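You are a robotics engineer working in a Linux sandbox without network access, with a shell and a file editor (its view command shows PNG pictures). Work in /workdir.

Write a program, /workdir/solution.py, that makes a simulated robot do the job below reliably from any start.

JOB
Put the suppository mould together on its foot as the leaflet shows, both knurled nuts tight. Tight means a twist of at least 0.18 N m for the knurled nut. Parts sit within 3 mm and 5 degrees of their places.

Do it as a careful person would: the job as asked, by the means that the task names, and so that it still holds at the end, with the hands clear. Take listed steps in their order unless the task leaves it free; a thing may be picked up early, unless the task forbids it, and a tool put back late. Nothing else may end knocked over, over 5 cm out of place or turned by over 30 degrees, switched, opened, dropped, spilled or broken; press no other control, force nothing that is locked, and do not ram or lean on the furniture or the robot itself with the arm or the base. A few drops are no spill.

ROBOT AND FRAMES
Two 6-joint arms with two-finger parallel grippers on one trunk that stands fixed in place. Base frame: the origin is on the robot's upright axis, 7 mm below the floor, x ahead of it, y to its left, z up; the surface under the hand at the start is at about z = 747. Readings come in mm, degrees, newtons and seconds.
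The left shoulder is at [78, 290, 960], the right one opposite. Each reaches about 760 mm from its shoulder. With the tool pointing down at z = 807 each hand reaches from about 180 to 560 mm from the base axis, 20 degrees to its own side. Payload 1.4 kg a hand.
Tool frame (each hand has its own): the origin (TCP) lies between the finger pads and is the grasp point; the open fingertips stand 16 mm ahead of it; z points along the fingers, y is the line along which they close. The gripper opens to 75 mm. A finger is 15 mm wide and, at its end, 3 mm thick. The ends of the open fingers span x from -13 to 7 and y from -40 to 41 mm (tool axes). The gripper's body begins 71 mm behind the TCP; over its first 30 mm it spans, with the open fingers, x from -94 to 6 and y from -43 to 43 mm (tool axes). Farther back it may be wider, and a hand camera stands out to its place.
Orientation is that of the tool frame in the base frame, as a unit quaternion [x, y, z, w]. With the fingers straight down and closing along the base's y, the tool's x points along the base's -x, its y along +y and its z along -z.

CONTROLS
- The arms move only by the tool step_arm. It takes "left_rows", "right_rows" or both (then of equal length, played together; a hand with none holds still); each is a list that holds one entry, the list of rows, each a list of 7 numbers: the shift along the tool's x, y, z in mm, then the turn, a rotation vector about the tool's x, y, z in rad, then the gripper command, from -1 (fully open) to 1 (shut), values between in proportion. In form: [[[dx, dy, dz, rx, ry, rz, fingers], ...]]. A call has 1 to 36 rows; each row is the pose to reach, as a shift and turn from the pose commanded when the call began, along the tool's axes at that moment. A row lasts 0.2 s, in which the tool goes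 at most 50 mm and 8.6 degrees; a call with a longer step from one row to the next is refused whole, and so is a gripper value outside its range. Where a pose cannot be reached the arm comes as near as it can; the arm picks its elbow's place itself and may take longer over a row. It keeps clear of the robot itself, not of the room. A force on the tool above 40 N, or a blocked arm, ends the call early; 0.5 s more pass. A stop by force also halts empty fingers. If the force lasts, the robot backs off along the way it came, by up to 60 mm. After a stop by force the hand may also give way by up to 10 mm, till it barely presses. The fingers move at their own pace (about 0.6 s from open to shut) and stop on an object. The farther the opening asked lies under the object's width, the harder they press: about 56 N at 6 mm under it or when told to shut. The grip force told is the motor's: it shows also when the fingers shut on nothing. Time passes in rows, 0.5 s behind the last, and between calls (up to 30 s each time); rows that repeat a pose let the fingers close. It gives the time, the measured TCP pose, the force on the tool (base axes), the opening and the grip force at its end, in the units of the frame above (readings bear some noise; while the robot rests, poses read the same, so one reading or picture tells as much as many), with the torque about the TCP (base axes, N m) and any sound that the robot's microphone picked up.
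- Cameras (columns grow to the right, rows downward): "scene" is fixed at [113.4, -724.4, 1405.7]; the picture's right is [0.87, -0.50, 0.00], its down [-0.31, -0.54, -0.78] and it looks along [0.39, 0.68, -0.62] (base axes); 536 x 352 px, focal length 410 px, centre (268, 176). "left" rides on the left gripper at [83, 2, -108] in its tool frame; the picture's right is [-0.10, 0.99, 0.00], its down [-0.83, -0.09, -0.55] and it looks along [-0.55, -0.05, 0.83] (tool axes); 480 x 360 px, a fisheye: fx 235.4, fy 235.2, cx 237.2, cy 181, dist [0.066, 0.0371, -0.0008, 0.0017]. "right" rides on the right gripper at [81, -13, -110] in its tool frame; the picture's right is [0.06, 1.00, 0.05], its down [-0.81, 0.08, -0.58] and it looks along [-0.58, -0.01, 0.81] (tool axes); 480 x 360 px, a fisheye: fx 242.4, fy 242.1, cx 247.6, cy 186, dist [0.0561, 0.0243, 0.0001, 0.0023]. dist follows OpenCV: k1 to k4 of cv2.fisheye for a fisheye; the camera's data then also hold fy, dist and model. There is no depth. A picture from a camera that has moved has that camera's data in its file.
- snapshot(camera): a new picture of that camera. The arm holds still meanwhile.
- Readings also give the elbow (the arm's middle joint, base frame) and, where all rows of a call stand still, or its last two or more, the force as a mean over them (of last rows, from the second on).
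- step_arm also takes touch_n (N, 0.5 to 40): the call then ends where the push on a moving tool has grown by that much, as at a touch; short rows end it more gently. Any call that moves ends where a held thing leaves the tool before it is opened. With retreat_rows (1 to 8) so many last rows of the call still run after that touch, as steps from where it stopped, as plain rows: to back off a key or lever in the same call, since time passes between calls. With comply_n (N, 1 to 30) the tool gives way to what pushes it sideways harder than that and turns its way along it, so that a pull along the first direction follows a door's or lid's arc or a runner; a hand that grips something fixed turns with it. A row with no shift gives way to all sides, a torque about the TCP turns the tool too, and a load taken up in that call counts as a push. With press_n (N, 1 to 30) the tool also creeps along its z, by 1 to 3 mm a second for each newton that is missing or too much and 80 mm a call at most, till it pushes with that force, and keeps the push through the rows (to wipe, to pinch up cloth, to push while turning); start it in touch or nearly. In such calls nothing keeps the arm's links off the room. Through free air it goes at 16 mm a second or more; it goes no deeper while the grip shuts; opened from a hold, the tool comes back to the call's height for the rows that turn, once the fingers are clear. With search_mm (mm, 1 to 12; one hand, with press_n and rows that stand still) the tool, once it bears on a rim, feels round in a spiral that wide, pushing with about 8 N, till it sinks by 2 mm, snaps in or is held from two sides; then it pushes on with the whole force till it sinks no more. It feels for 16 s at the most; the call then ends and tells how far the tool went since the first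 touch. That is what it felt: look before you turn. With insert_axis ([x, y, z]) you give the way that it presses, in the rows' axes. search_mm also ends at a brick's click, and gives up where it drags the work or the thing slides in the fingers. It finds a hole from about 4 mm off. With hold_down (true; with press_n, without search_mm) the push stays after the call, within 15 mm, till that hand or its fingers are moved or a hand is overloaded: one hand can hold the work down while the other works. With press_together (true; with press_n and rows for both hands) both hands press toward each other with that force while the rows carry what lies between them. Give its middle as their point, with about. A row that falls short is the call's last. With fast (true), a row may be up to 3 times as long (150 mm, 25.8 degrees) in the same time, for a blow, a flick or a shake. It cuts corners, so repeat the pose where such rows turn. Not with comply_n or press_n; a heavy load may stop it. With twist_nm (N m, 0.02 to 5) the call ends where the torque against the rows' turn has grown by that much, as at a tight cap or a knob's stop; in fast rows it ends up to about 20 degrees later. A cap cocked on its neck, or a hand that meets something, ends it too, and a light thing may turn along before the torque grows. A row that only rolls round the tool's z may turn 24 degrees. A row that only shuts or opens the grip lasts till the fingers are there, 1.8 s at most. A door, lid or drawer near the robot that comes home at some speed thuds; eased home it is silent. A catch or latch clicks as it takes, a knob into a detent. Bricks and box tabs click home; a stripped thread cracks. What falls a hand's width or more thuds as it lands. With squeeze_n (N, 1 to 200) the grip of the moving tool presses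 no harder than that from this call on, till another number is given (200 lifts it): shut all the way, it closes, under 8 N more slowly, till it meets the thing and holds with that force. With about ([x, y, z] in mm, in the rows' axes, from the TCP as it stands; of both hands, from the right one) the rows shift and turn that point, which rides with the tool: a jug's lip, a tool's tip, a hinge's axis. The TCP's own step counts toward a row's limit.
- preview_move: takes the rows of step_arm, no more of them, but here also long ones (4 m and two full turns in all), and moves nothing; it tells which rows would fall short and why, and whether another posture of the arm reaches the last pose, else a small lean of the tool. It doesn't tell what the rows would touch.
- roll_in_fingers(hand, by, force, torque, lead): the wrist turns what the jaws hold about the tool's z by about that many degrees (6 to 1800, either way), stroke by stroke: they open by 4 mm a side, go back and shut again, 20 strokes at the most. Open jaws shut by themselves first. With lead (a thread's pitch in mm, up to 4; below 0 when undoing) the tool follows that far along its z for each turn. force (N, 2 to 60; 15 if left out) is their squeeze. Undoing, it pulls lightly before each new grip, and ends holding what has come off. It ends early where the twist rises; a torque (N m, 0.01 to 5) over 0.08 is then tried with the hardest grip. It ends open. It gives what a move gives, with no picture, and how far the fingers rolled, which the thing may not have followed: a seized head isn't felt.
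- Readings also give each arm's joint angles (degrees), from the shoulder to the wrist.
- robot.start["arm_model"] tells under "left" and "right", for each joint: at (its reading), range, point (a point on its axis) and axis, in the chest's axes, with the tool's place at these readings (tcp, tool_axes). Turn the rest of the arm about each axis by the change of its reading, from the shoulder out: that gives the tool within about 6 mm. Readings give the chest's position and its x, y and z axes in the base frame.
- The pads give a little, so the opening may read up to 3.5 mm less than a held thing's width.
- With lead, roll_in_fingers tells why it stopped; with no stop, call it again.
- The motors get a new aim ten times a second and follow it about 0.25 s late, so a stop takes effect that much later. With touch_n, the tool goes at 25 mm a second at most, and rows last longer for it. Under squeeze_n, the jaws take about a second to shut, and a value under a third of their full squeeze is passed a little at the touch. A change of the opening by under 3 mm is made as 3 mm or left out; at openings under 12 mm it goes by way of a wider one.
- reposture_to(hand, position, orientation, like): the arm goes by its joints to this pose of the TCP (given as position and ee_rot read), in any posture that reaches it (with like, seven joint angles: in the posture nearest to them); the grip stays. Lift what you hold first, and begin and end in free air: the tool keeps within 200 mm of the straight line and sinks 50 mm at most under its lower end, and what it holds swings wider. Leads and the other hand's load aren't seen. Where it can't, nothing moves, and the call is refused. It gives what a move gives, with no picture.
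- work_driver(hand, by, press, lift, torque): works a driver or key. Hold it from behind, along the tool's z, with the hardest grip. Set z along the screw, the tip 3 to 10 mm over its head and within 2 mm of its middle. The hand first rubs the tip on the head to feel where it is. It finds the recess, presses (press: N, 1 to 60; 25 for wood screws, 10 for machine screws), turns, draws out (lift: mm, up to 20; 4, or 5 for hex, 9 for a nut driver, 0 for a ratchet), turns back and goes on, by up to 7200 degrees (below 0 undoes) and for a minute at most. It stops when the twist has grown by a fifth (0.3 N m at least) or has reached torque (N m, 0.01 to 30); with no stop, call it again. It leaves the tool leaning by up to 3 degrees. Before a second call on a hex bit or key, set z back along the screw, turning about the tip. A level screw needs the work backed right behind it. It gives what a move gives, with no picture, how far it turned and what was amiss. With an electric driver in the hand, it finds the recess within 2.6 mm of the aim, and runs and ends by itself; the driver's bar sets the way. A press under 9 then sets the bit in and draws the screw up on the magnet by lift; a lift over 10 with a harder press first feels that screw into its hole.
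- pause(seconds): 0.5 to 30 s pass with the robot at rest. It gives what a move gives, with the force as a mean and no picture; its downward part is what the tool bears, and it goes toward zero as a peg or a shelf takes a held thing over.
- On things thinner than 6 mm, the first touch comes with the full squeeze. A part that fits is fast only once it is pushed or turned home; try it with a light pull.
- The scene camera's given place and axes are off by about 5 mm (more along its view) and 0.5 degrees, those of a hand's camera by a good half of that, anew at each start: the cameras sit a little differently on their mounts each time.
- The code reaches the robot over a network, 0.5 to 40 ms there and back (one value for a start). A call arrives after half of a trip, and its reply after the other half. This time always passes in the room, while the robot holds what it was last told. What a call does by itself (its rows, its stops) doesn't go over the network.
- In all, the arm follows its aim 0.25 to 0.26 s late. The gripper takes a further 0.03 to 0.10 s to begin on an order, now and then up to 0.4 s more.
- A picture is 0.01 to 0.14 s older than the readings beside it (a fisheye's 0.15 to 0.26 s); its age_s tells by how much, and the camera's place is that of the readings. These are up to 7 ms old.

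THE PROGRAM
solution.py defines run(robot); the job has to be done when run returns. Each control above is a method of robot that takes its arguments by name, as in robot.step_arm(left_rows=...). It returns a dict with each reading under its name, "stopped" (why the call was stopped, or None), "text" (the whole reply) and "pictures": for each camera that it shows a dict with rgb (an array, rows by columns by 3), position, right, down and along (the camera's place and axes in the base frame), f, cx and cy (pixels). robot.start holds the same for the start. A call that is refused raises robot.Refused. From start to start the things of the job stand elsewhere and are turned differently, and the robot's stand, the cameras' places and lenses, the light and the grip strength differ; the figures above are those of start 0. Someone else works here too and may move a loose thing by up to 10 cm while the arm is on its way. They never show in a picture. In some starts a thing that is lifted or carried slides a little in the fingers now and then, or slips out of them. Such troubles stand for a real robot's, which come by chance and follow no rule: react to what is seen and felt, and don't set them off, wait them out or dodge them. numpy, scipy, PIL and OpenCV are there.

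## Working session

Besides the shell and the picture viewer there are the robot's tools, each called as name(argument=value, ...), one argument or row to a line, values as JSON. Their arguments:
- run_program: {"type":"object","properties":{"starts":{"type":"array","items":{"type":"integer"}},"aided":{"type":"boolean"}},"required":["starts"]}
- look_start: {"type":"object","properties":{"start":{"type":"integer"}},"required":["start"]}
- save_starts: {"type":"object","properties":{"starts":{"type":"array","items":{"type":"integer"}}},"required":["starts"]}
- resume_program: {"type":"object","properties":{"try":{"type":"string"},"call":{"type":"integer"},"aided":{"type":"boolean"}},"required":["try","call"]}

Start 0 reads:
t: 0.0
left_position: [302.3, 145.7, 967.5]
left_ee_rot: [0.002, 1.0, 0.0, 0.006]
left_ft_force: [0.6, -0.1, -0.3]
left_wrist_torque: [0.0, 0.0, 0.02]
left_opening: 75.0
left_gripper_force: 0.1
left_joint angles: [28.6, 11.1, 0.0, 95.2, 73.1, 90.4, 28.3]
left_elbow: [122.2, 265.8, 1219.0]
right_position: [289.2, -164.6, 1006.4]
right_ee_rot: [-0.002, 1.0, 0.004, -0.001]
right_ft_force: [0.7, 0.9, -0.2]
right_wrist_torque: [0.0, 0.01, 0.04]
right_opening: 75.0
right_gripper_force: 0.1
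right_joint angles: [26.2, 7.3, 0.0, 90.9, 81.7, 89.6, 25.9]
right_elbow: [107.9, -276.1, 1222.0]
chest position: [0.0, 0.0, 960.1]
chest axes: [[1.0, 0.0001, 0.0], [-0.0001, 1.0, 0.0], [0.0, 0.0, 1.0]]
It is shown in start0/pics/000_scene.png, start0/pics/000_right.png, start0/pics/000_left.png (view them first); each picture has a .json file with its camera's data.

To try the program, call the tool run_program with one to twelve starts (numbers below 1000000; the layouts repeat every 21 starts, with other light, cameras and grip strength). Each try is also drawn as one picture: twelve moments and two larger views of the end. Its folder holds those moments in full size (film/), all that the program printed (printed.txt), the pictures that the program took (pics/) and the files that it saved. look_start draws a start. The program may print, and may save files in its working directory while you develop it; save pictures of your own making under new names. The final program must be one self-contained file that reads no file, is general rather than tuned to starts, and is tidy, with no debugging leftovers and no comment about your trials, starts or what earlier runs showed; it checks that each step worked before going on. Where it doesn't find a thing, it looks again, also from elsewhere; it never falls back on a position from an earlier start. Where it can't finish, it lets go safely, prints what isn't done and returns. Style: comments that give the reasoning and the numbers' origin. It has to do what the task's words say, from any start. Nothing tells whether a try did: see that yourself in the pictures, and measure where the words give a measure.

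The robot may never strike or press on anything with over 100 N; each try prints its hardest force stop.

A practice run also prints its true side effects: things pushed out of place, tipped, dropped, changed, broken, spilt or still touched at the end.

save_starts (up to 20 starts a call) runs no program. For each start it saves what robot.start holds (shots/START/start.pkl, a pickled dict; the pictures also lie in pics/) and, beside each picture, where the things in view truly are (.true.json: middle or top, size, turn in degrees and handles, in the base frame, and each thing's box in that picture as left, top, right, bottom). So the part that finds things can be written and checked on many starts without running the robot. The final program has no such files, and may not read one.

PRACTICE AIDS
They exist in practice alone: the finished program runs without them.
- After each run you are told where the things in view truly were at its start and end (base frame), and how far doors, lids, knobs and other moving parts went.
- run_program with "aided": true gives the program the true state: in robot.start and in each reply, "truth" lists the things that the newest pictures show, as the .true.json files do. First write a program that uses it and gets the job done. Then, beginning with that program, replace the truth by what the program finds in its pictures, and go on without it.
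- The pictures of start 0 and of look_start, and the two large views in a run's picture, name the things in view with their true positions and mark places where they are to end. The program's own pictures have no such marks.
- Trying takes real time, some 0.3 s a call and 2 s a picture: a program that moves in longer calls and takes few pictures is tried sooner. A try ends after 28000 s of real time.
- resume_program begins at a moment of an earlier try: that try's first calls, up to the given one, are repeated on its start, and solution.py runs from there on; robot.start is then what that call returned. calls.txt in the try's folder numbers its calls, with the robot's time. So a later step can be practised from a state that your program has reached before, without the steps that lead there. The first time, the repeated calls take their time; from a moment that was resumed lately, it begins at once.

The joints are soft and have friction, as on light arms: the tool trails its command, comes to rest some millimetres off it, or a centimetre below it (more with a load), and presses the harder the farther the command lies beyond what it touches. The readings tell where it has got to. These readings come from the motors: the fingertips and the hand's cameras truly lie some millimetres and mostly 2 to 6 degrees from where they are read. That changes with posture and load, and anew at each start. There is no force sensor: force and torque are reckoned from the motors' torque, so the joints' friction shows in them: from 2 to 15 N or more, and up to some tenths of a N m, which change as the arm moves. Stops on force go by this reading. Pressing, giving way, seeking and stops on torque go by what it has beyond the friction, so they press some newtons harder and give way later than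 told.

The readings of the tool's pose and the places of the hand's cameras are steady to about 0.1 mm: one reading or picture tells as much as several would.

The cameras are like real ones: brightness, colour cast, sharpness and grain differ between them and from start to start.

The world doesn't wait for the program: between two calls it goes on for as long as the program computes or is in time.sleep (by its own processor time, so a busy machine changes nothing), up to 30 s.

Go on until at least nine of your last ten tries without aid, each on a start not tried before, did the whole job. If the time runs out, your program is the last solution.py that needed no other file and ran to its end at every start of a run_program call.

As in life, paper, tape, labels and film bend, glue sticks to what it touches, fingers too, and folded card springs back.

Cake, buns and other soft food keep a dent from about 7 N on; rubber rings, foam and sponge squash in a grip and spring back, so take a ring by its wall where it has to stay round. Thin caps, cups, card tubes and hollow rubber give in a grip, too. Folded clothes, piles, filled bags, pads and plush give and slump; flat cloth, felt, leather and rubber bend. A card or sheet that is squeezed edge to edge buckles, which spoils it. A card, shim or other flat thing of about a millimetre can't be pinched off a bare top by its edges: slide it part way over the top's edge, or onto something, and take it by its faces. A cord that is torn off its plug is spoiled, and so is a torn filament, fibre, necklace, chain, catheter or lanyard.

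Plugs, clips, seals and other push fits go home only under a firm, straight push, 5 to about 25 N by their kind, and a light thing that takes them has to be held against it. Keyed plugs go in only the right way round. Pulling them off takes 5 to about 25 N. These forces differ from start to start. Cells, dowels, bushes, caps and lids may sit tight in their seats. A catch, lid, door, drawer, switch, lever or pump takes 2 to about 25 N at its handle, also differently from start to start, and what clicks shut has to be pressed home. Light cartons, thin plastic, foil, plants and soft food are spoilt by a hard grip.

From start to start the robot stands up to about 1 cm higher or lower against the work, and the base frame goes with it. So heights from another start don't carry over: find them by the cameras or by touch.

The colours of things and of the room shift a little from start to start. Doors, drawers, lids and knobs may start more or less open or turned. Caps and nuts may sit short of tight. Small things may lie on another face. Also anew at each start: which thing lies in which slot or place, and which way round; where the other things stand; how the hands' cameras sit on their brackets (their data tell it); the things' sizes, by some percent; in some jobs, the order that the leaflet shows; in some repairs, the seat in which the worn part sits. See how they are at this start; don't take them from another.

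```bash
cd /workdir; ls -laR . | head -50; for f in start0/pics/*.json; do echo $f; cat $f; echo; done; nproc; free -g; python3 -c "import cv2, scipy, numpy; print(cv2.__version__, scipy.__version__, numpy.__version__)"; pip list 2>/dev/null
```

```text
.:
total 16
drwxr-xr-x  4 agent agent 4096 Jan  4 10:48 .
drwxr-xr-x 22 root  root  4096 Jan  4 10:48 ..
drwxr-xr-x  2 agent agent 4096 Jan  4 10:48 pics
drwxr-xr-x  3 agent agent 4096 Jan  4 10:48 start0

./pics:
total 8
drwxr-xr-x 2 agent agent 4096 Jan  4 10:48 .
drwxr-xr-x 4 agent agent 4096 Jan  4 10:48 ..

./start0:
total 12
drwxr-xr-x 3 agent agent 4096 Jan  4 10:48 .
drwxr-xr-x 4 agent agent 4096 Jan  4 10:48 ..
drwxr-xr-x 2 agent agent 4096 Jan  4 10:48 pics

./start0/pics:
total 720
drwxr-xr-x 2 agent agent   4096 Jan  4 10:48 .
drwxr-xr-x 3 agent agent   4096 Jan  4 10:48 ..
-rw-r--r-- 1 agent agent    272 Jan  1  1970 000_left.json
-rw-r--r-- 1 agent agent 211201 Jan  1  1970 000_left.png
-rw-r--r-- 1 agent agent    272 Jan  1  1970 000_right.json
-rw-r--r-- 1 agent agent 223001 Jan  1  1970 000_right.png
-rw-r--r-- 1 agent agent    197 Jan  1  1970 000_scene.json
-rw-r--r-- 1 agent agent 274598 Jan  1  1970 000_scene.png
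start0/pics/000_left.json
{"position": [218.6, 147.3, 1075.3], "right": [0.1054, 0.9944, 0.0055], "down": [0.8195, -0.0899, 0.5661], "along": [0.5634, -0.0552, -0.8243], "f": 235.4, "cx": 237.2, "cy": 181.0, "fy": 235.2, "dist": [0.066, 0.0371, -0.0008, 0.0017], "model": "fisheye", "age_s": 0.186}
start0/pics/000_right.json
{"position": [210.3, -179.4, 1114.6], "right": [-0.0629, 0.9971, -0.0439], "down": [0.8108, 0.0767, 0.5803], "along": [0.582, 0.0009, -0.8132], "f": 242.4, "cx": 247.6, "cy": 186.0, "fy": 242.1, "dist": [0.0561, 0.0243, 0.0001, 0.0023], "model": "fisheye", "age_s": 0.206}
start0/pics/000_scene.json
{"position": [113.4, -724.4, 1405.7], "right": [0.8653, -0.5012, 0.0], "down": [-0.3113, -0.5374, -0.7838], "along": [0.3928, 0.6782, -0.6211], "f": 409.9, "cx": 268.0, "cy": 176.0, "age_s": 0.089}
2
               total        used        free      shared  buff/cache   available
Mem:               3           0           3           0           0           3
Swap:              0           0           0
4.12.0 1.16.1 2.3.5
```

View /workdir/start0/pics/000_scene.png

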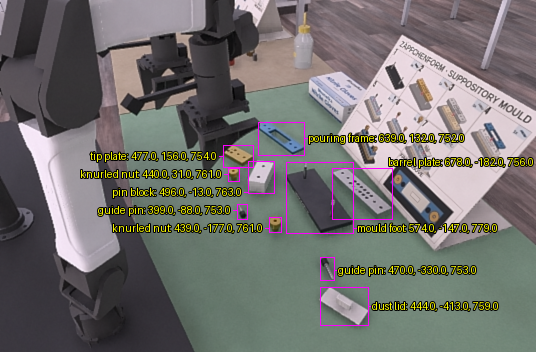

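View /workdir/start0/pics/000_right.png

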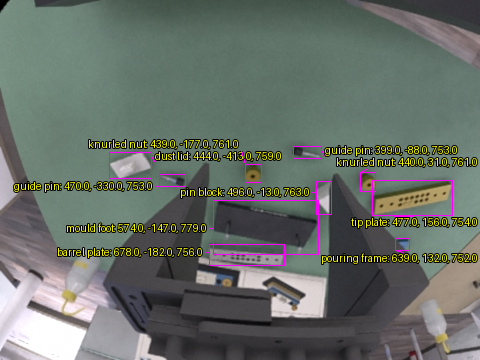

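View /workdir/start0/pics/000_left.png

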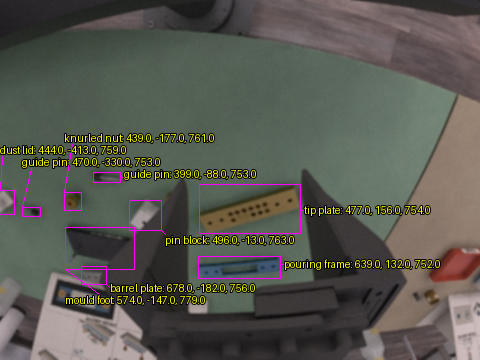

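save_starts(
  starts=[0,1,2,3,4,5,6,7,8,9,10,11,12,13,14,15,16,17,18,19],
)

```text
shots/0: start.pkl, pics/000_scene.true.json, pics/000_right.true.json, pics/000_left.true.json
shots/1: start.pkl, pics/000_scene.true.json, pics/000_right.true.json, pics/000_left.true.json
shots/2: start.pkl, pics/000_scene.true.json, pics/000_right.true.json, pics/000_left.true.json
shots/3: start.pkl, pics/000_scene.true.json, pics/000_right.true.json, pics/000_left.true.json
shots/4: start.pkl, pics/000_scene.true.json, pics/000_right.true.json, pics/000_left.true.json
shots/5: start.pkl, pics/000_scene.true.json, pics/000_right.true.json, pics/000_left.true.json
shots/6: start.pkl, pics/000_scene.true.json, pics/000_right.true.json, pics/000_left.true.json
shots/7: start.pkl, pics/000_scene.true.json, pics/000_right.true.json, pics/000_left.true.json
shots/8: start.pkl, pics/000_scene.true.json, pics/000_right.true.json, pics/000_left.true.json
shots/9: start.pkl, pics/000_scene.true.json, pics/000_right.true.json, pics/000_left.true.json
shots/10: start.pkl, pics/000_scene.true.json, pics/000_right.true.json, pics/000_left.true.json
shots/11: start.pkl, pics/000_scene.true.json, pics/000_right.true.json, pics/000_left.true.json
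shots/12: start.pkl, pics/000_scene.true.json, pics/000_right.true.json, pics/000_left.true.json
shots/13: start.pkl, pics/000_scene.true.json, pics/000_right.true.json, pics/000_left.true.json
shots/14: start.pkl, pics/000_scene.true.json, pics/000_right.true.json, pics/000_left.true.json
shots/15: start.pkl, pics/000_scene.true.json, pics/000_right.true.json, pics/000_left.true.json
shots/16: start.pkl, pics/000_scene.true.json, pics/000_right.true.json, pics/000_left.true.json
shots/17: start.pkl, pics/000_scene.true.json, pics/000_right.true.json, pics/000_left.true.json
shots/18: start.pkl, pics/000_scene.true.json, pics/000_right.true.json, pics/000_left.true.json
shots/19: start.pkl, pics/000_scene.true.json, pics/000_right.true.json, pics/000_left.true.json
```

look_start(
  start=0,
)

```text
t: 0.0
left_position: [302.3, 145.7, 967.5]
left_ee_rot: [0.002, 1.0, 0.0, 0.006]
left_ft_force: [0.6, -0.1, -0.3]
left_wrist_torque: [0.0, 0.0, 0.02]
left_opening: 75.0
left_gripper_force: 0.1
left_joint angles: [28.6, 11.1, 0.0, 95.2, 73.1, 90.4, 28.3]
left_elbow: [122.2, 265.8, 1219.0]
right_position: [289.2, -164.6, 1006.4]
right_ee_rot: [-0.002, 1.0, 0.004, -0.001]
right_ft_force: [0.7, 0.9, -0.2]
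right_wrist_torque: [0.0, 0.01, 0.04]
right_opening: 75.0
right_gripper_force: 0.1
right_joint angles: [26.2, 7.3, 0.0, 90.9, 81.7, 89.6, 25.9]
right_elbow: [107.9, -276.1, 1222.0]
chest position: [0.0, 0.0, 960.1]
chest axes: [[1.0, 0.0001, 0.0], [-0.0001, 1.0, 0.0], [0.0, 0.0, 1.0]]
pictures: runs/002_start0/pics/000_scene.png, runs/002_start0/pics/000_right.png, runs/002_start0/pics/000_left.png
```

```bash
cd /workdir; mkdir -p v; python3 -c "
import cv2,numpy as np
im=cv2.imread('shots/0/pics/000_scene.png')
cv2.imwrite('v/a.png',cv2.resize(im,None,fx=3,fy=3,interpolation=cv2.INTER_CUBIC))
for j in range(2):
  ims=[cv2.imread(f'shots/{i}/pics/000_scene.png') for i in range(1+j*9,10+j*9)]
  cv2.imwrite(f'v/b{j}.png',np.vstack([np.hstack(ims[i*3:i*3+3]) for i in range(3)]))
"
```

```text
(no output)
```

View /workdir/v/a.png

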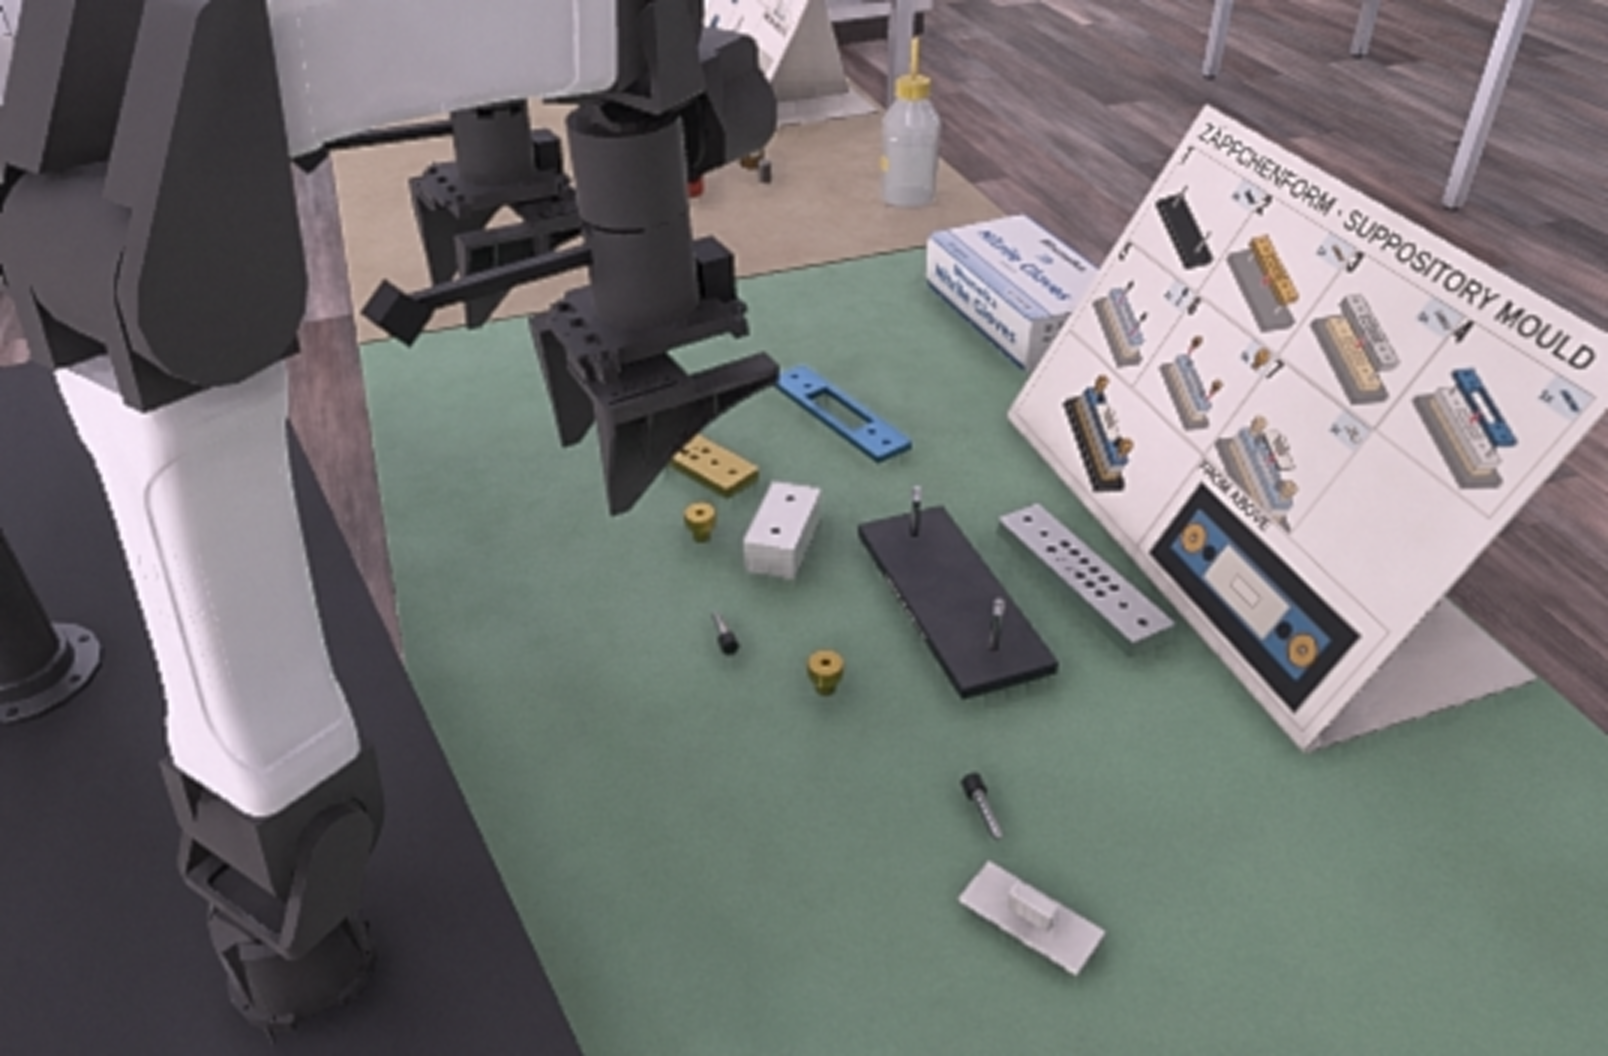

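View /workdir/v/b0.png

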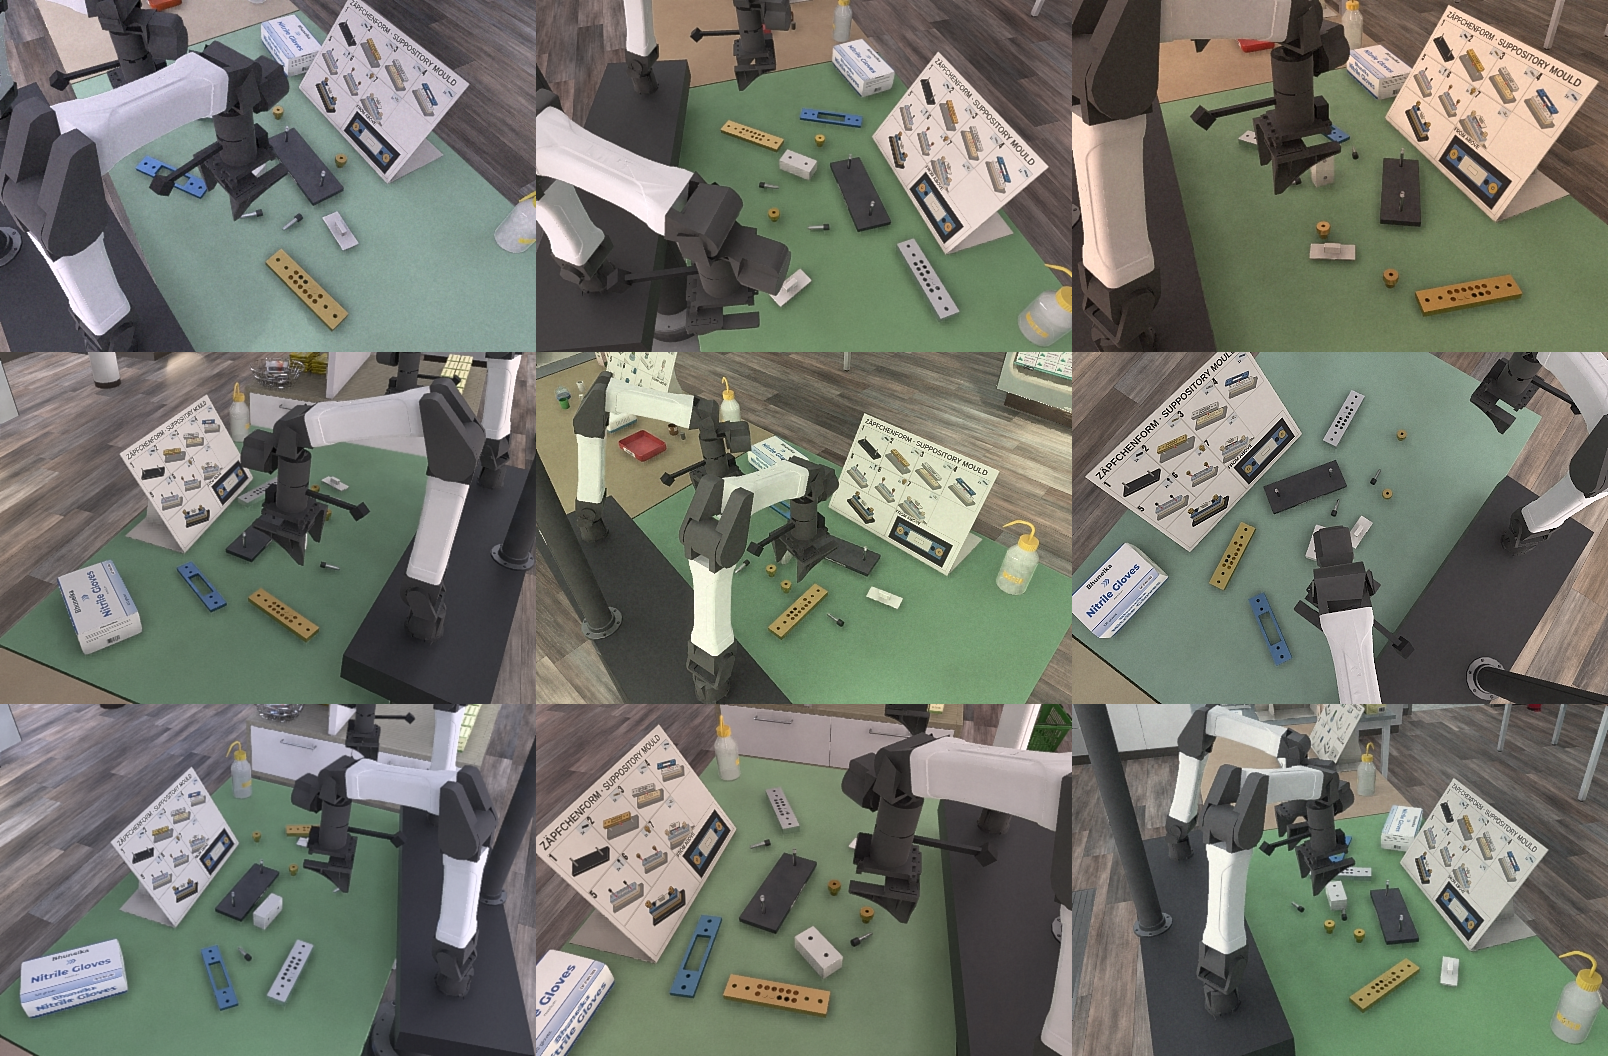

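View /workdir/v/b1.png

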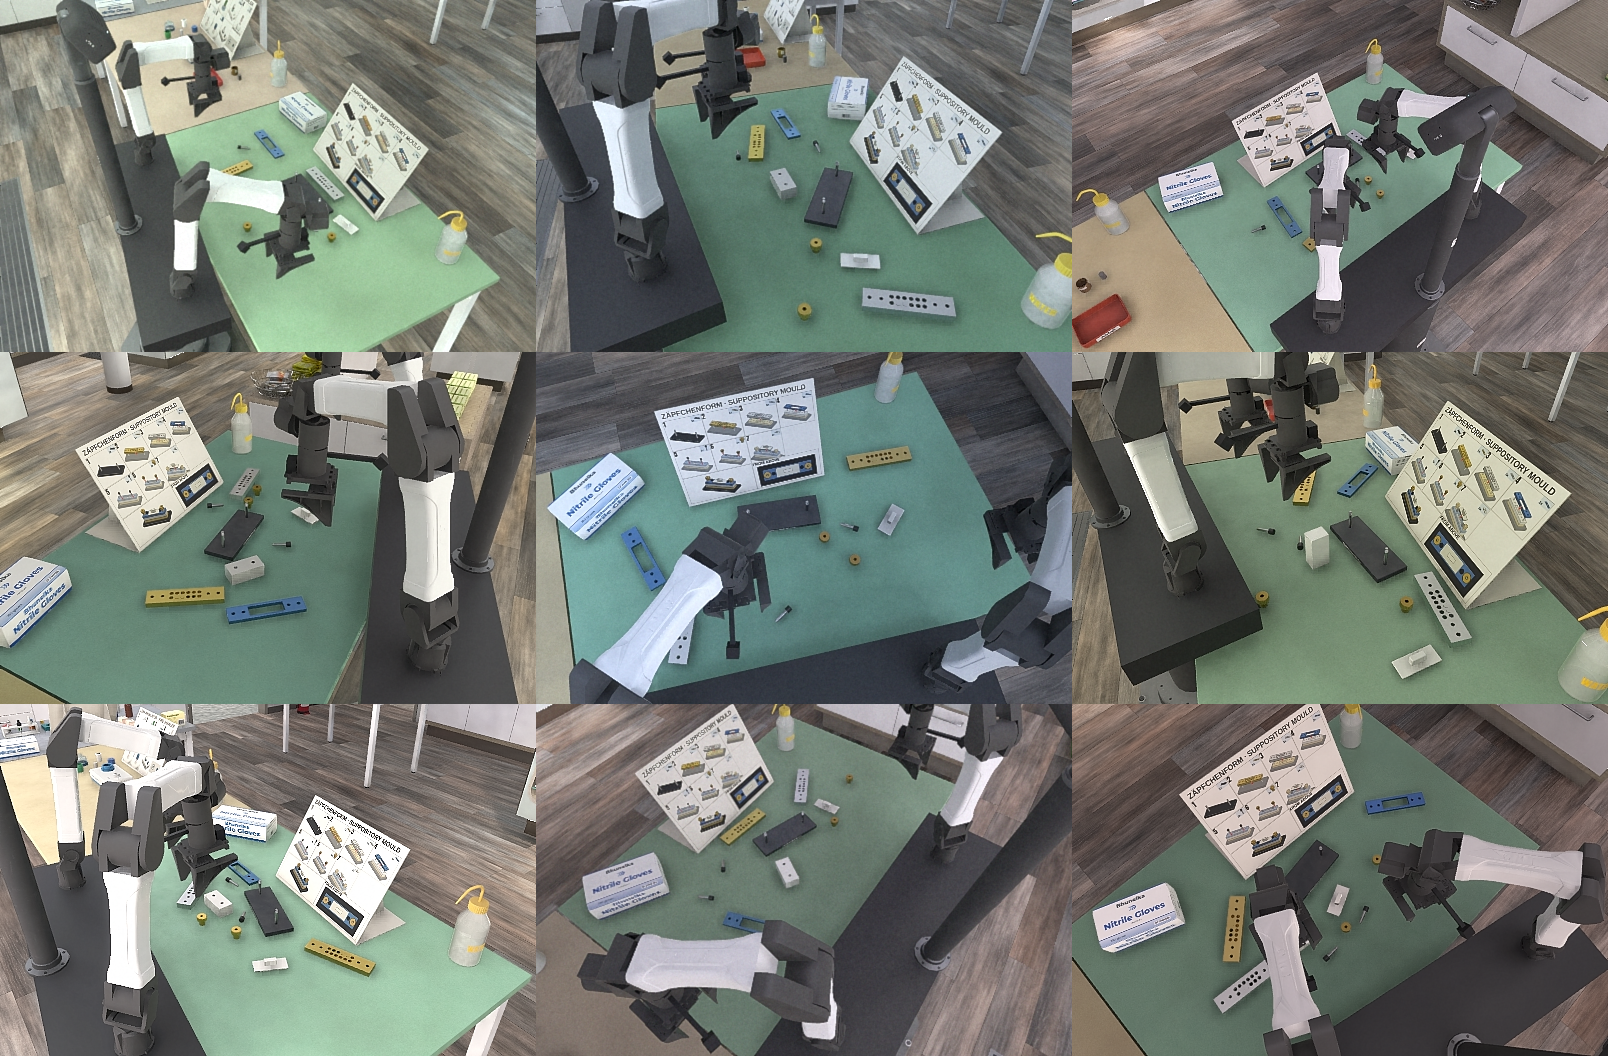

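save_starts(
  starts=[20,21,22,23,24,25,26,27,28,29,30,31,32,33,34,35,36,37,38,39],
)

```text
shots/20: start.pkl, pics/000_scene.true.json, pics/000_right.true.json, pics/000_left.true.json
shots/21: start.pkl, pics/000_scene.true.json, pics/000_right.true.json, pics/000_left.true.json
shots/22: start.pkl, pics/000_scene.true.json, pics/000_right.true.json, pics/000_left.true.json
shots/23: start.pkl, pics/000_scene.true.json, pics/000_right.true.json, pics/000_left.true.json
shots/24: start.pkl, pics/000_scene.true.json, pics/000_right.true.json, pics/000_left.true.json
shots/25: start.pkl, pics/000_scene.true.json, pics/000_right.true.json, pics/000_left.true.json
shots/26: start.pkl, pics/000_scene.true.json, pics/000_right.true.json, pics/000_left.true.json
shots/27: start.pkl, pics/000_scene.true.json, pics/000_right.true.json, pics/000_left.true.json
shots/28: start.pkl, pics/000_scene.true.json, pics/000_right.true.json, pics/000_left.true.json
shots/29: start.pkl, pics/000_scene.true.json, pics/000_right.true.json, pics/000_left.true.json
shots/30: start.pkl, pics/000_scene.true.json, pics/000_right.true.json, pics/000_left.true.json
shots/31: start.pkl, pics/000_scene.true.json, pics/000_right.true.json, pics/000_left.true.json
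shots/32: start.pkl, pics/000_scene.true.json, pics/000_right.true.json, pics/000_left.true.json
shots/33: start.pkl, pics/000_scene.true.json, pics/000_right.true.json, pics/000_left.true.json
shots/34: start.pkl, pics/000_scene.true.json, pics/000_right.true.json, pics/000_left.true.json
shots/35: start.pkl, pics/000_scene.true.json, pics/000_right.true.json, pics/000_left.true.json
shots/36: start.pkl, pics/000_scene.true.json, pics/000_right.true.json, pics/000_left.true.json
shots/37: start.pkl, pics/000_scene.true.json, pics/000_right.true.json, pics/000_left.true.json
shots/38: start.pkl, pics/000_scene.true.json, pics/000_right.true.json, pics/000_left.true.json
shots/39: start.pkl, pics/000_scene.true.json, pics/000_right.true.json, pics/000_left.true.json
```

```bash
cd /workdir; cat > tab.py <<'E'
import json,pickle,sys,numpy as np
def truth(s):
    T={}
    for c in ('scene','left','right'):
        for t in json.load(open(f'shots/{s}/pics/000_{c}.true.json'))['things']:
            T[(t['name'],tuple(t.get('centre',t.get('top',[]))))]=t
    return list(T.values())
if __name__=='__main__':
  allT={s:truth(s) for s in range(40)}
  names=sorted({t['name'] for s in allT for t in allT[s]})
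  print(names)
  for n in names:
    print('==',n)
    for s in list(range(23)):
        print(s,' | '.join(f"{[int(x) for x in t['centre']]} {[int(x) for x in t['size']]} y{t['yaw']:.0f} t{t['tilt']} {int(t['foot_top_z'][0])}" for t in allT[s] if t['name']==n))
E
python3 tab.py
```

```text
['barrel plate', 'dust lid', 'guide pin', 'knurled nut', 'mould foot', 'pin block', 'pouring frame', 'tip plate', 'wash bottle']
== barrel plate
0 [678, -182, 756] [173, 41, 17] y-92 t0 747
1 [560, 231, 748] [191, 46, 19] y-138 t0 739
2 [739, -303, 744] [191, 46, 19] y105 t0 735
3 [397, 227, 751] [178, 42, 17] y131 t0 742
4 [657, -100, 751] [176, 42, 17] y76 t0 742
5 [429, 267, 741] [188, 45, 18] y-88 t0 732
6 [608, -360, 753] [177, 42, 17] y100 t0 745
7 [402, 257, 757] [182, 44, 18] y-103 t0 748
8 [581, -443, 742] [195, 47, 19] y-63 t0 732
9 [513, 179, 749] [191, 46, 19] y-25 t0 739
10 [685, 47, 747] [189, 45, 18] y100 t0 738
11 [509, -525, 746] [182, 44, 18] y-34 t0 737
12 [563, -298, 758] [183, 44, 18] y5 t0 749
13 [580, -392, 746] [177, 42, 17] y-93 t0 737
14 [316, 254, 746] [192, 46, 19] y-17 t0 737
15 [534, -539, 751] [193, 46, 19] y75 t0 741
16 [391, 265, 748] [178, 43, 17] y-134 t0 739
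17 [627, -378, 753] [180, 43, 18] y122 t0 745
18 [376, 370, 757] [186, 45, 18] y-83 t0 748
19 [624, -311, 746] [188, 45, 18] y131 t0 737
20 [664, -385, 748] [181, 43, 18] y117 t0 739
21 [678, -182, 756] [173, 41, 17] y-92 t0 747
22 [560, 231, 748] [191, 46, 19] y-138 t0 739
== dust lid
0 [444, -413, 759] [83, 36, 24] y111 t0 747
1 [557, -308, 752] [91, 39, 27] y79 t0 739
2 [434, -299, 748] [91, 39, 27] y37 t0 735
3 [402, -150, 754] [85, 37, 25] y-25 t0 742
4 [489, -255, 755] [84, 36, 25] y-17 t0 742
5 [576, -303, 745] [90, 39, 27] y112 t0 732
6 [381, -120, 757] [85, 37, 25] y93 t0 745
7 [427, -246, 760] [87, 38, 26] y169 t0 748
8 [331, -315, 746] [93, 40, 28] y158 t0 732
9 [595, -312, 753] [92, 40, 27] y53 t0 739
10 [668, -164, 751] [90, 39, 27] y-70 t0 738
11 [483, -386, 750] [87, 38, 26] y151 t0 737
12 [438, -403, 762] [87, 38, 26] y6 t0 749
13 [362, -259, 750] [85, 37, 25] y145 t0 737
14 [486, -351, 750] [92, 40, 27] y-44 t0 737
15 [406, -620, 755] [92, 40, 27] y-4 t0 741
16 [431, -133, 752] [85, 37, 25] y-19 t0 739
17 [496, -351, 757] [86, 37, 25] y-174 t0 745
18 [450, 41, 761] [89, 38, 26] y128 t0 748
19 [374, -171, 750] [90, 39, 27] y-145 t0 737
20 [533, -334, 752] [86, 37, 26] y-127 t0 739
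21 [444, -413, 759] [83, 36, 24] y111 t0 747
22 [557, -309, 752] [91, 39, 27] y79 t0 739
== guide pin
0 [470, -330, 753] [15, 15, 49] y166 t83 742 | [399, -88, 753] [15, 15, 49] y-11 t83 742
1 [419, -158, 745] [17, 17, 54] y64 t83 733 | [482, -229, 745] [17, 17, 54] y93 t83 733
2 [396, -4, 741] [17, 17, 54] y-101 t83 729 | [513, -146, 741] [17, 17, 54] y85 t83 729
3 [572, 132, 748] [15, 15, 50] y-18 t83 736 | [391, 76, 748] [15, 15, 50] y85 t84 735
4 [457, -174, 748] [15, 15, 50] y108 t83 737 | [331, 113, 748] [15, 15, 50] y102 t84 735
5 [348, 37, 739] [16, 16, 53] y101 t83 726 | [427, -269, 739] [16, 16, 53] y8 t84 725
6 [469, -138, 751] [15, 15, 50] y-162 t83 739 | [435, -276, 751] [15, 15, 50] y-170 t83 739
7 [315, -61, 754] [16, 16, 52] y-46 t83 742 | [527, 225, 754] [16, 16, 52] y-134 t83 742
8 [325, -26, 739] [17, 17, 55] y133 t83 726 | [608, -287, 739] [17, 17, 55] y-67 t83 726
9 [444, -7, 746] [17, 17, 54] y-164 t83 734 | [334, 75, 746] [17, 17, 54] y19 t84 732
10 [543, -140, 745] [16, 16, 53] y-122 t83 732 | [466, 365, 745] [16, 16, 53] y-117 t83 734
11 [369, 125, 744] [16, 16, 51] y-13 t83 732 | [603, 54, 744] [16, 16, 51] y170 t83 732
12 [510, 254, 755] [16, 16, 52] y-18 t83 743 | [437, -142, 755] [16, 16, 52] y52 t83 743
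13 [631, -247, 744] [15, 15, 50] y122 t84 730 | [399, -105, 744] [15, 15, 50] y-84 t84 730
14 [288, 3, 744] [17, 17, 54] y35 t84 729 | [491, -229, 744] [17, 17, 54] y-38 t84 729
15 [357, -189, 748] [17, 17, 55] y-25 t83 735 | [294, -100, 748] [17, 17, 55] y42 t84 734
16 [461, 79, 745] [15, 15, 50] y-41 t84 732 | [509, 251, 745] [15, 15, 50] y-158 t83 734
17 [619, 65, 751] [16, 16, 51] y-138 t84 738 | [580, 185, 751] [16, 16, 51] y-60 t84 738
18 [330, 138, 755] [16, 16, 53] y-167 t83 743 | [375, 2, 755] [16, 16, 53] y36 t83 743
19 [442, -108, 743] [16, 16, 53] y-171 t83 731 | [469, -242, 743] [16, 16, 53] y60 t83 731
20 [511, -196, 746] [16, 16, 51] y-41 t83 734 | [374, -92, 746] [16, 16, 51] y-23 t83 734
21 [470, -330, 753] [15, 15, 49] y166 t83 742 | [399, -88, 753] [15, 15, 49] y-11 t83 742
22 [419, -158, 745] [17, 17, 54] y64 t83 733 | [482, -229, 745] [17, 17, 54] y93 t83 733
== knurled nut
0 [439, -177, 761] [26, 26, 27] y52 t0 747 | [440, 31, 761] [26, 26, 27] y170 t0 747
1 [684, -165, 754] [29, 29, 30] y-68 t0 739 | [659, 62, 754] [29, 29, 30] y-148 t0 739
2 [550, 144, 750] [29, 29, 30] y-104 t0 735 | [406, -108, 750] [29, 29, 30] y-178 t0 735
3 [469, -256, 756] [27, 27, 28] y-59 t0 742 | [403, -99, 756] [27, 27, 28] y115 t0 742
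4 [431, -75, 756] [27, 27, 28] y-172 t0 742 | [518, -175, 756] [27, 27, 28] y158 t0 742
5 [398, -38, 747] [29, 29, 30] y133 t0 732 | [393, -111, 747] [29, 29, 30] y148 t0 732
6 [380, -247, 759] [27, 27, 28] y-30 t0 745 | [448, -412, 759] [27, 27, 28] y-151 t0 745
7 [601, -238, 762] [28, 28, 29] y93 t0 748 | [459, -101, 762] [28, 28, 29] y151 t0 748
8 [399, -152, 748] [30, 30, 31] y31 t0 732 | [321, -81, 748] [30, 30, 31] y129 t0 732
9 [440, -121, 755] [29, 29, 30] y177 t0 739 | [382, -57, 755] [29, 29, 30] y-124 t0 739
10 [335, -61, 753] [29, 29, 30] y-62 t0 738 | [590, -207, 753] [29, 29, 30] y-55 t0 738
11 [311, -454, 752] [28, 28, 29] y-79 t0 737 | [410, -311, 752] [28, 28, 29] y-17 t0 737
12 [420, -179, 763] [28, 28, 29] y-170 t0 749 | [344, -170, 763] [28, 28, 29] y-20 t0 749
13 [535, -271, 751] [27, 27, 28] y-97 t0 737 | [529, -348, 751] [27, 27, 28] y-94 t0 737
14 [469, -151, 752] [29, 29, 30] y-145 t0 737 | [387, -215, 752] [29, 29, 30] y-132 t0 737
15 [466, -503, 756] [29, 29, 30] y-47 t0 741 | [197, -333, 756] [29, 29, 30] y-110 t0 741
16 [407, 10, 753] [27, 27, 28] y-21 t0 739 | [349, 108, 753] [27, 27, 28] y-39 t0 739
17 [426, -296, 759] [27, 27, 28] y101 t0 745 | [500, -514, 759] [27, 27, 28] y-141 t0 745
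18 [367, 67, 763] [28, 28, 29] y3 t0 748 | [493, -120, 763] [28, 28, 29] y-15 t0 748
19 [616, -153, 751] [29, 29, 30] y-139 t0 737 | [479, -364, 751] [29, 29, 30] y14 t0 737
20 [444, -267, 754] [28, 28, 29] y-174 t0 739 | [498, -151, 754] [28, 28, 29] y171 t0 739
21 [439, -177, 761] [26, 26, 27] y52 t0 747 | [440, 31, 761] [26, 26, 27] y170 t0 747
22 [684, -165, 754] [29, 29, 30] y-68 t0 739 | [659, 62, 754] [29, 29, 30] y-148 t0 739
== mould foot
0 [574, -147, 779] [207, 80, 64] y-100 t0 747
1 [606, -113, 774] [228, 88, 70] y-96 t0 739
2 [631, -48, 770] [229, 88, 70] y-80 t0 735
3 [606, -40, 774] [212, 82, 65] y-119 t0 742
4 [550, 93, 774] [211, 81, 65] y-90 t0 742
5 [600, -100, 767] [225, 87, 69] y-71 t0 732
6 [570, -134, 777] [211, 82, 65] y-121 t0 745
7 [569, 5, 781] [218, 84, 67] y-107 t0 748
8 [522, -133, 768] [233, 90, 71] y-104 t0 732
9 [568, -68, 775] [229, 88, 70] y-105 t0 739
10 
11 [528, -165, 771] [218, 84, 67] y-132 t0 737
12 [563, -134, 782] [218, 84, 67] y-90 t0 749
13 [530, -119, 770] [212, 82, 65] y-98 t0 737
14 [567, -41, 772] [229, 89, 70] y-93 t0 737
15 [497, -294, 776] [231, 89, 71] y-89 t0 741
16 [534, 66, 772] [213, 82, 65] y-101 t0 739
17 
18 [567, 84, 782] [223, 86, 68] y-68 t0 748
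19 [540, -76, 771] [225, 87, 69] y-88 t0 737
20 
21 
22 [606, -113, 774] [228, 88, 70] y-96 t0 739
== pin block
0 [496, -13, 763] [85, 42, 32] y-136 t0 747
1 [484, -39, 756] [93, 47, 35] y-72 t0 739
2 [480, 56, 752] [93, 47, 35] y-33 t0 735
3 [464, 65, 785] [87, 43, 33] y91 t90 742
4 [439, 86, 785] [86, 43, 33] y104 t90 742
5 [466, -10, 778] [92, 46, 35] y111 t90 732
6 [443, -31, 761] [86, 43, 33] y-70 t0 745
7 [495, 85, 770] [89, 45, 34] y-111 t90 748
8 [411, 31, 750] [95, 48, 36] y-44 t0 732
9 [451, 67, 757] [94, 47, 35] y-102 t0 739
10 [491, 42, 761] [92, 46, 35] y-79 t90 738
11 [432, -72, 754] [89, 45, 34] y-93 t0 737
12 [437, -3, 766] [89, 45, 34] y-79 t0 749
13 [463, 31, 754] [87, 43, 33] y-140 t0 737
14 [447, 103, 755] [94, 47, 35] y-77 t0 737
15 [366, -272, 788] [94, 47, 36] y92 t90 741
16 [418, 154, 756] [87, 44, 33] y-82 t0 739
17 
18 [405, 189, 765] [91, 46, 34] y-86 t0 748
19 [433, 21, 754] [92, 46, 35] y-87 t0 737
20 [463, -7, 756] [88, 44, 33] y-122 t0 739
21 [496, -13, 763] [85, 42, 32] y-136 t0 747
22 [484, -39, 756] [93, 47, 35] y-72 t0 739
== pouring frame
0 [639, 132, 752] [173, 41, 9] y96 t0 747
1 [326, 46, 744] [191, 46, 10] y117 t0 739
2 [599, 255, 740] [191, 46, 10] y-16 t0 735
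3 [543, 275, 747] [178, 42, 10] y-74 t0 742
4 [568, 332, 747] [176, 42, 10] y-25 t0 742
5 [596, 181, 737] [188, 45, 10] y94 t0 732
6 [411, 212, 750] [177, 42, 10] y-27 t0 745
7 [569, 304, 753] [182, 44, 10] y122 t0 748
8 [654, 65, 738] [195, 47, 11] y-89 t0 732
9 [566, 315, 745] [191, 46, 10] y-126 t0 739
10 [574, 356, 743] [189, 45, 10] y-82 t0 738
11 [570, 228, 742] [182, 44, 10] y86 t0 737
12 [498, 152, 754] [183, 44, 10] y173 t0 749
13 [381, 140, 742] [177, 42, 10] y27 t0 737
14 [523, 347, 742] [192, 46, 10] y-159 t0 737
15 [648, -10, 746] [193, 46, 10] y30 t0 741
16 [564, 306, 744] [178, 43, 10] y95 t0 739
17 [400, 169, 750] [180, 43, 10] y-160 t0 745
18 [632, -283, 753] [186, 45, 10] y-111 t0 748
19 [528, 150, 742] [188, 45, 10] y-108 t0 737
20 [424, 163, 744] [181, 43, 10] y104 t0 739
21 [639, 132, 752] [173, 41, 9] y96 t0 747
22 [326, 46, 744] [191, 46, 10] y117 t0 739
== tip plate
0 [477, 156, 754] [173, 41, 13] y107 t0 747
1 [409, -367, 746] [191, 46, 15] y97 t0 739
2 [352, 193, 742] [191, 46, 15] y-31 t0 735
3 [581, -332, 749] [178, 42, 14] y-10 t0 742
4 [353, 313, 749] [176, 42, 13] y-13 t0 742
5 [374, -189, 739] [188, 45, 14] y-170 t0 732
6 [604, 127, 751] [177, 42, 13] y103 t0 745
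7 [428, -321, 755] [182, 44, 14] y-167 t0 748
8 [475, 134, 740] [195, 47, 15] y178 t0 732
9 [431, -291, 747] [191, 46, 15] y-161 t0 739
10 [365, 239, 745] [189, 45, 14] y13 t0 738
11 [444, 160, 744] [182, 44, 14] y-113 t0 737
12 [353, 78, 756] [183, 44, 14] y-83 t0 749
13 [572, 146, 744] [177, 42, 14] y-161 t0 737
14 [687, -373, 744] [192, 46, 15] y-91 t0 737
15 [483, 41, 748] [193, 46, 15] y56 t0 741
16 [599, -192, 746] [178, 43, 14] y119 t0 739
17 [674, -98, 752] [180, 43, 14] y85 t0 745
18 [531, 333, 755] [186, 45, 14] y148 t0 748
19 [296, 81, 744] [188, 45, 14] y-38 t0 737
20 [579, 167, 746] [181, 43, 14] y76 t0 739
21 [477, 156, 754] [173, 41, 13] y107 t0 747
22 [409, -367, 746] [191, 46, 15] y97 t0 739
== wash bottle
0 
1 
2 
3 
4 
5 
6 
7 
8 
9 
10 
11 
12 
13 [665, -627, 845] [104, 72, 216] y-104 t0 737
14 
15 
16 
17 
18 
19 
20 
21 
22 
```

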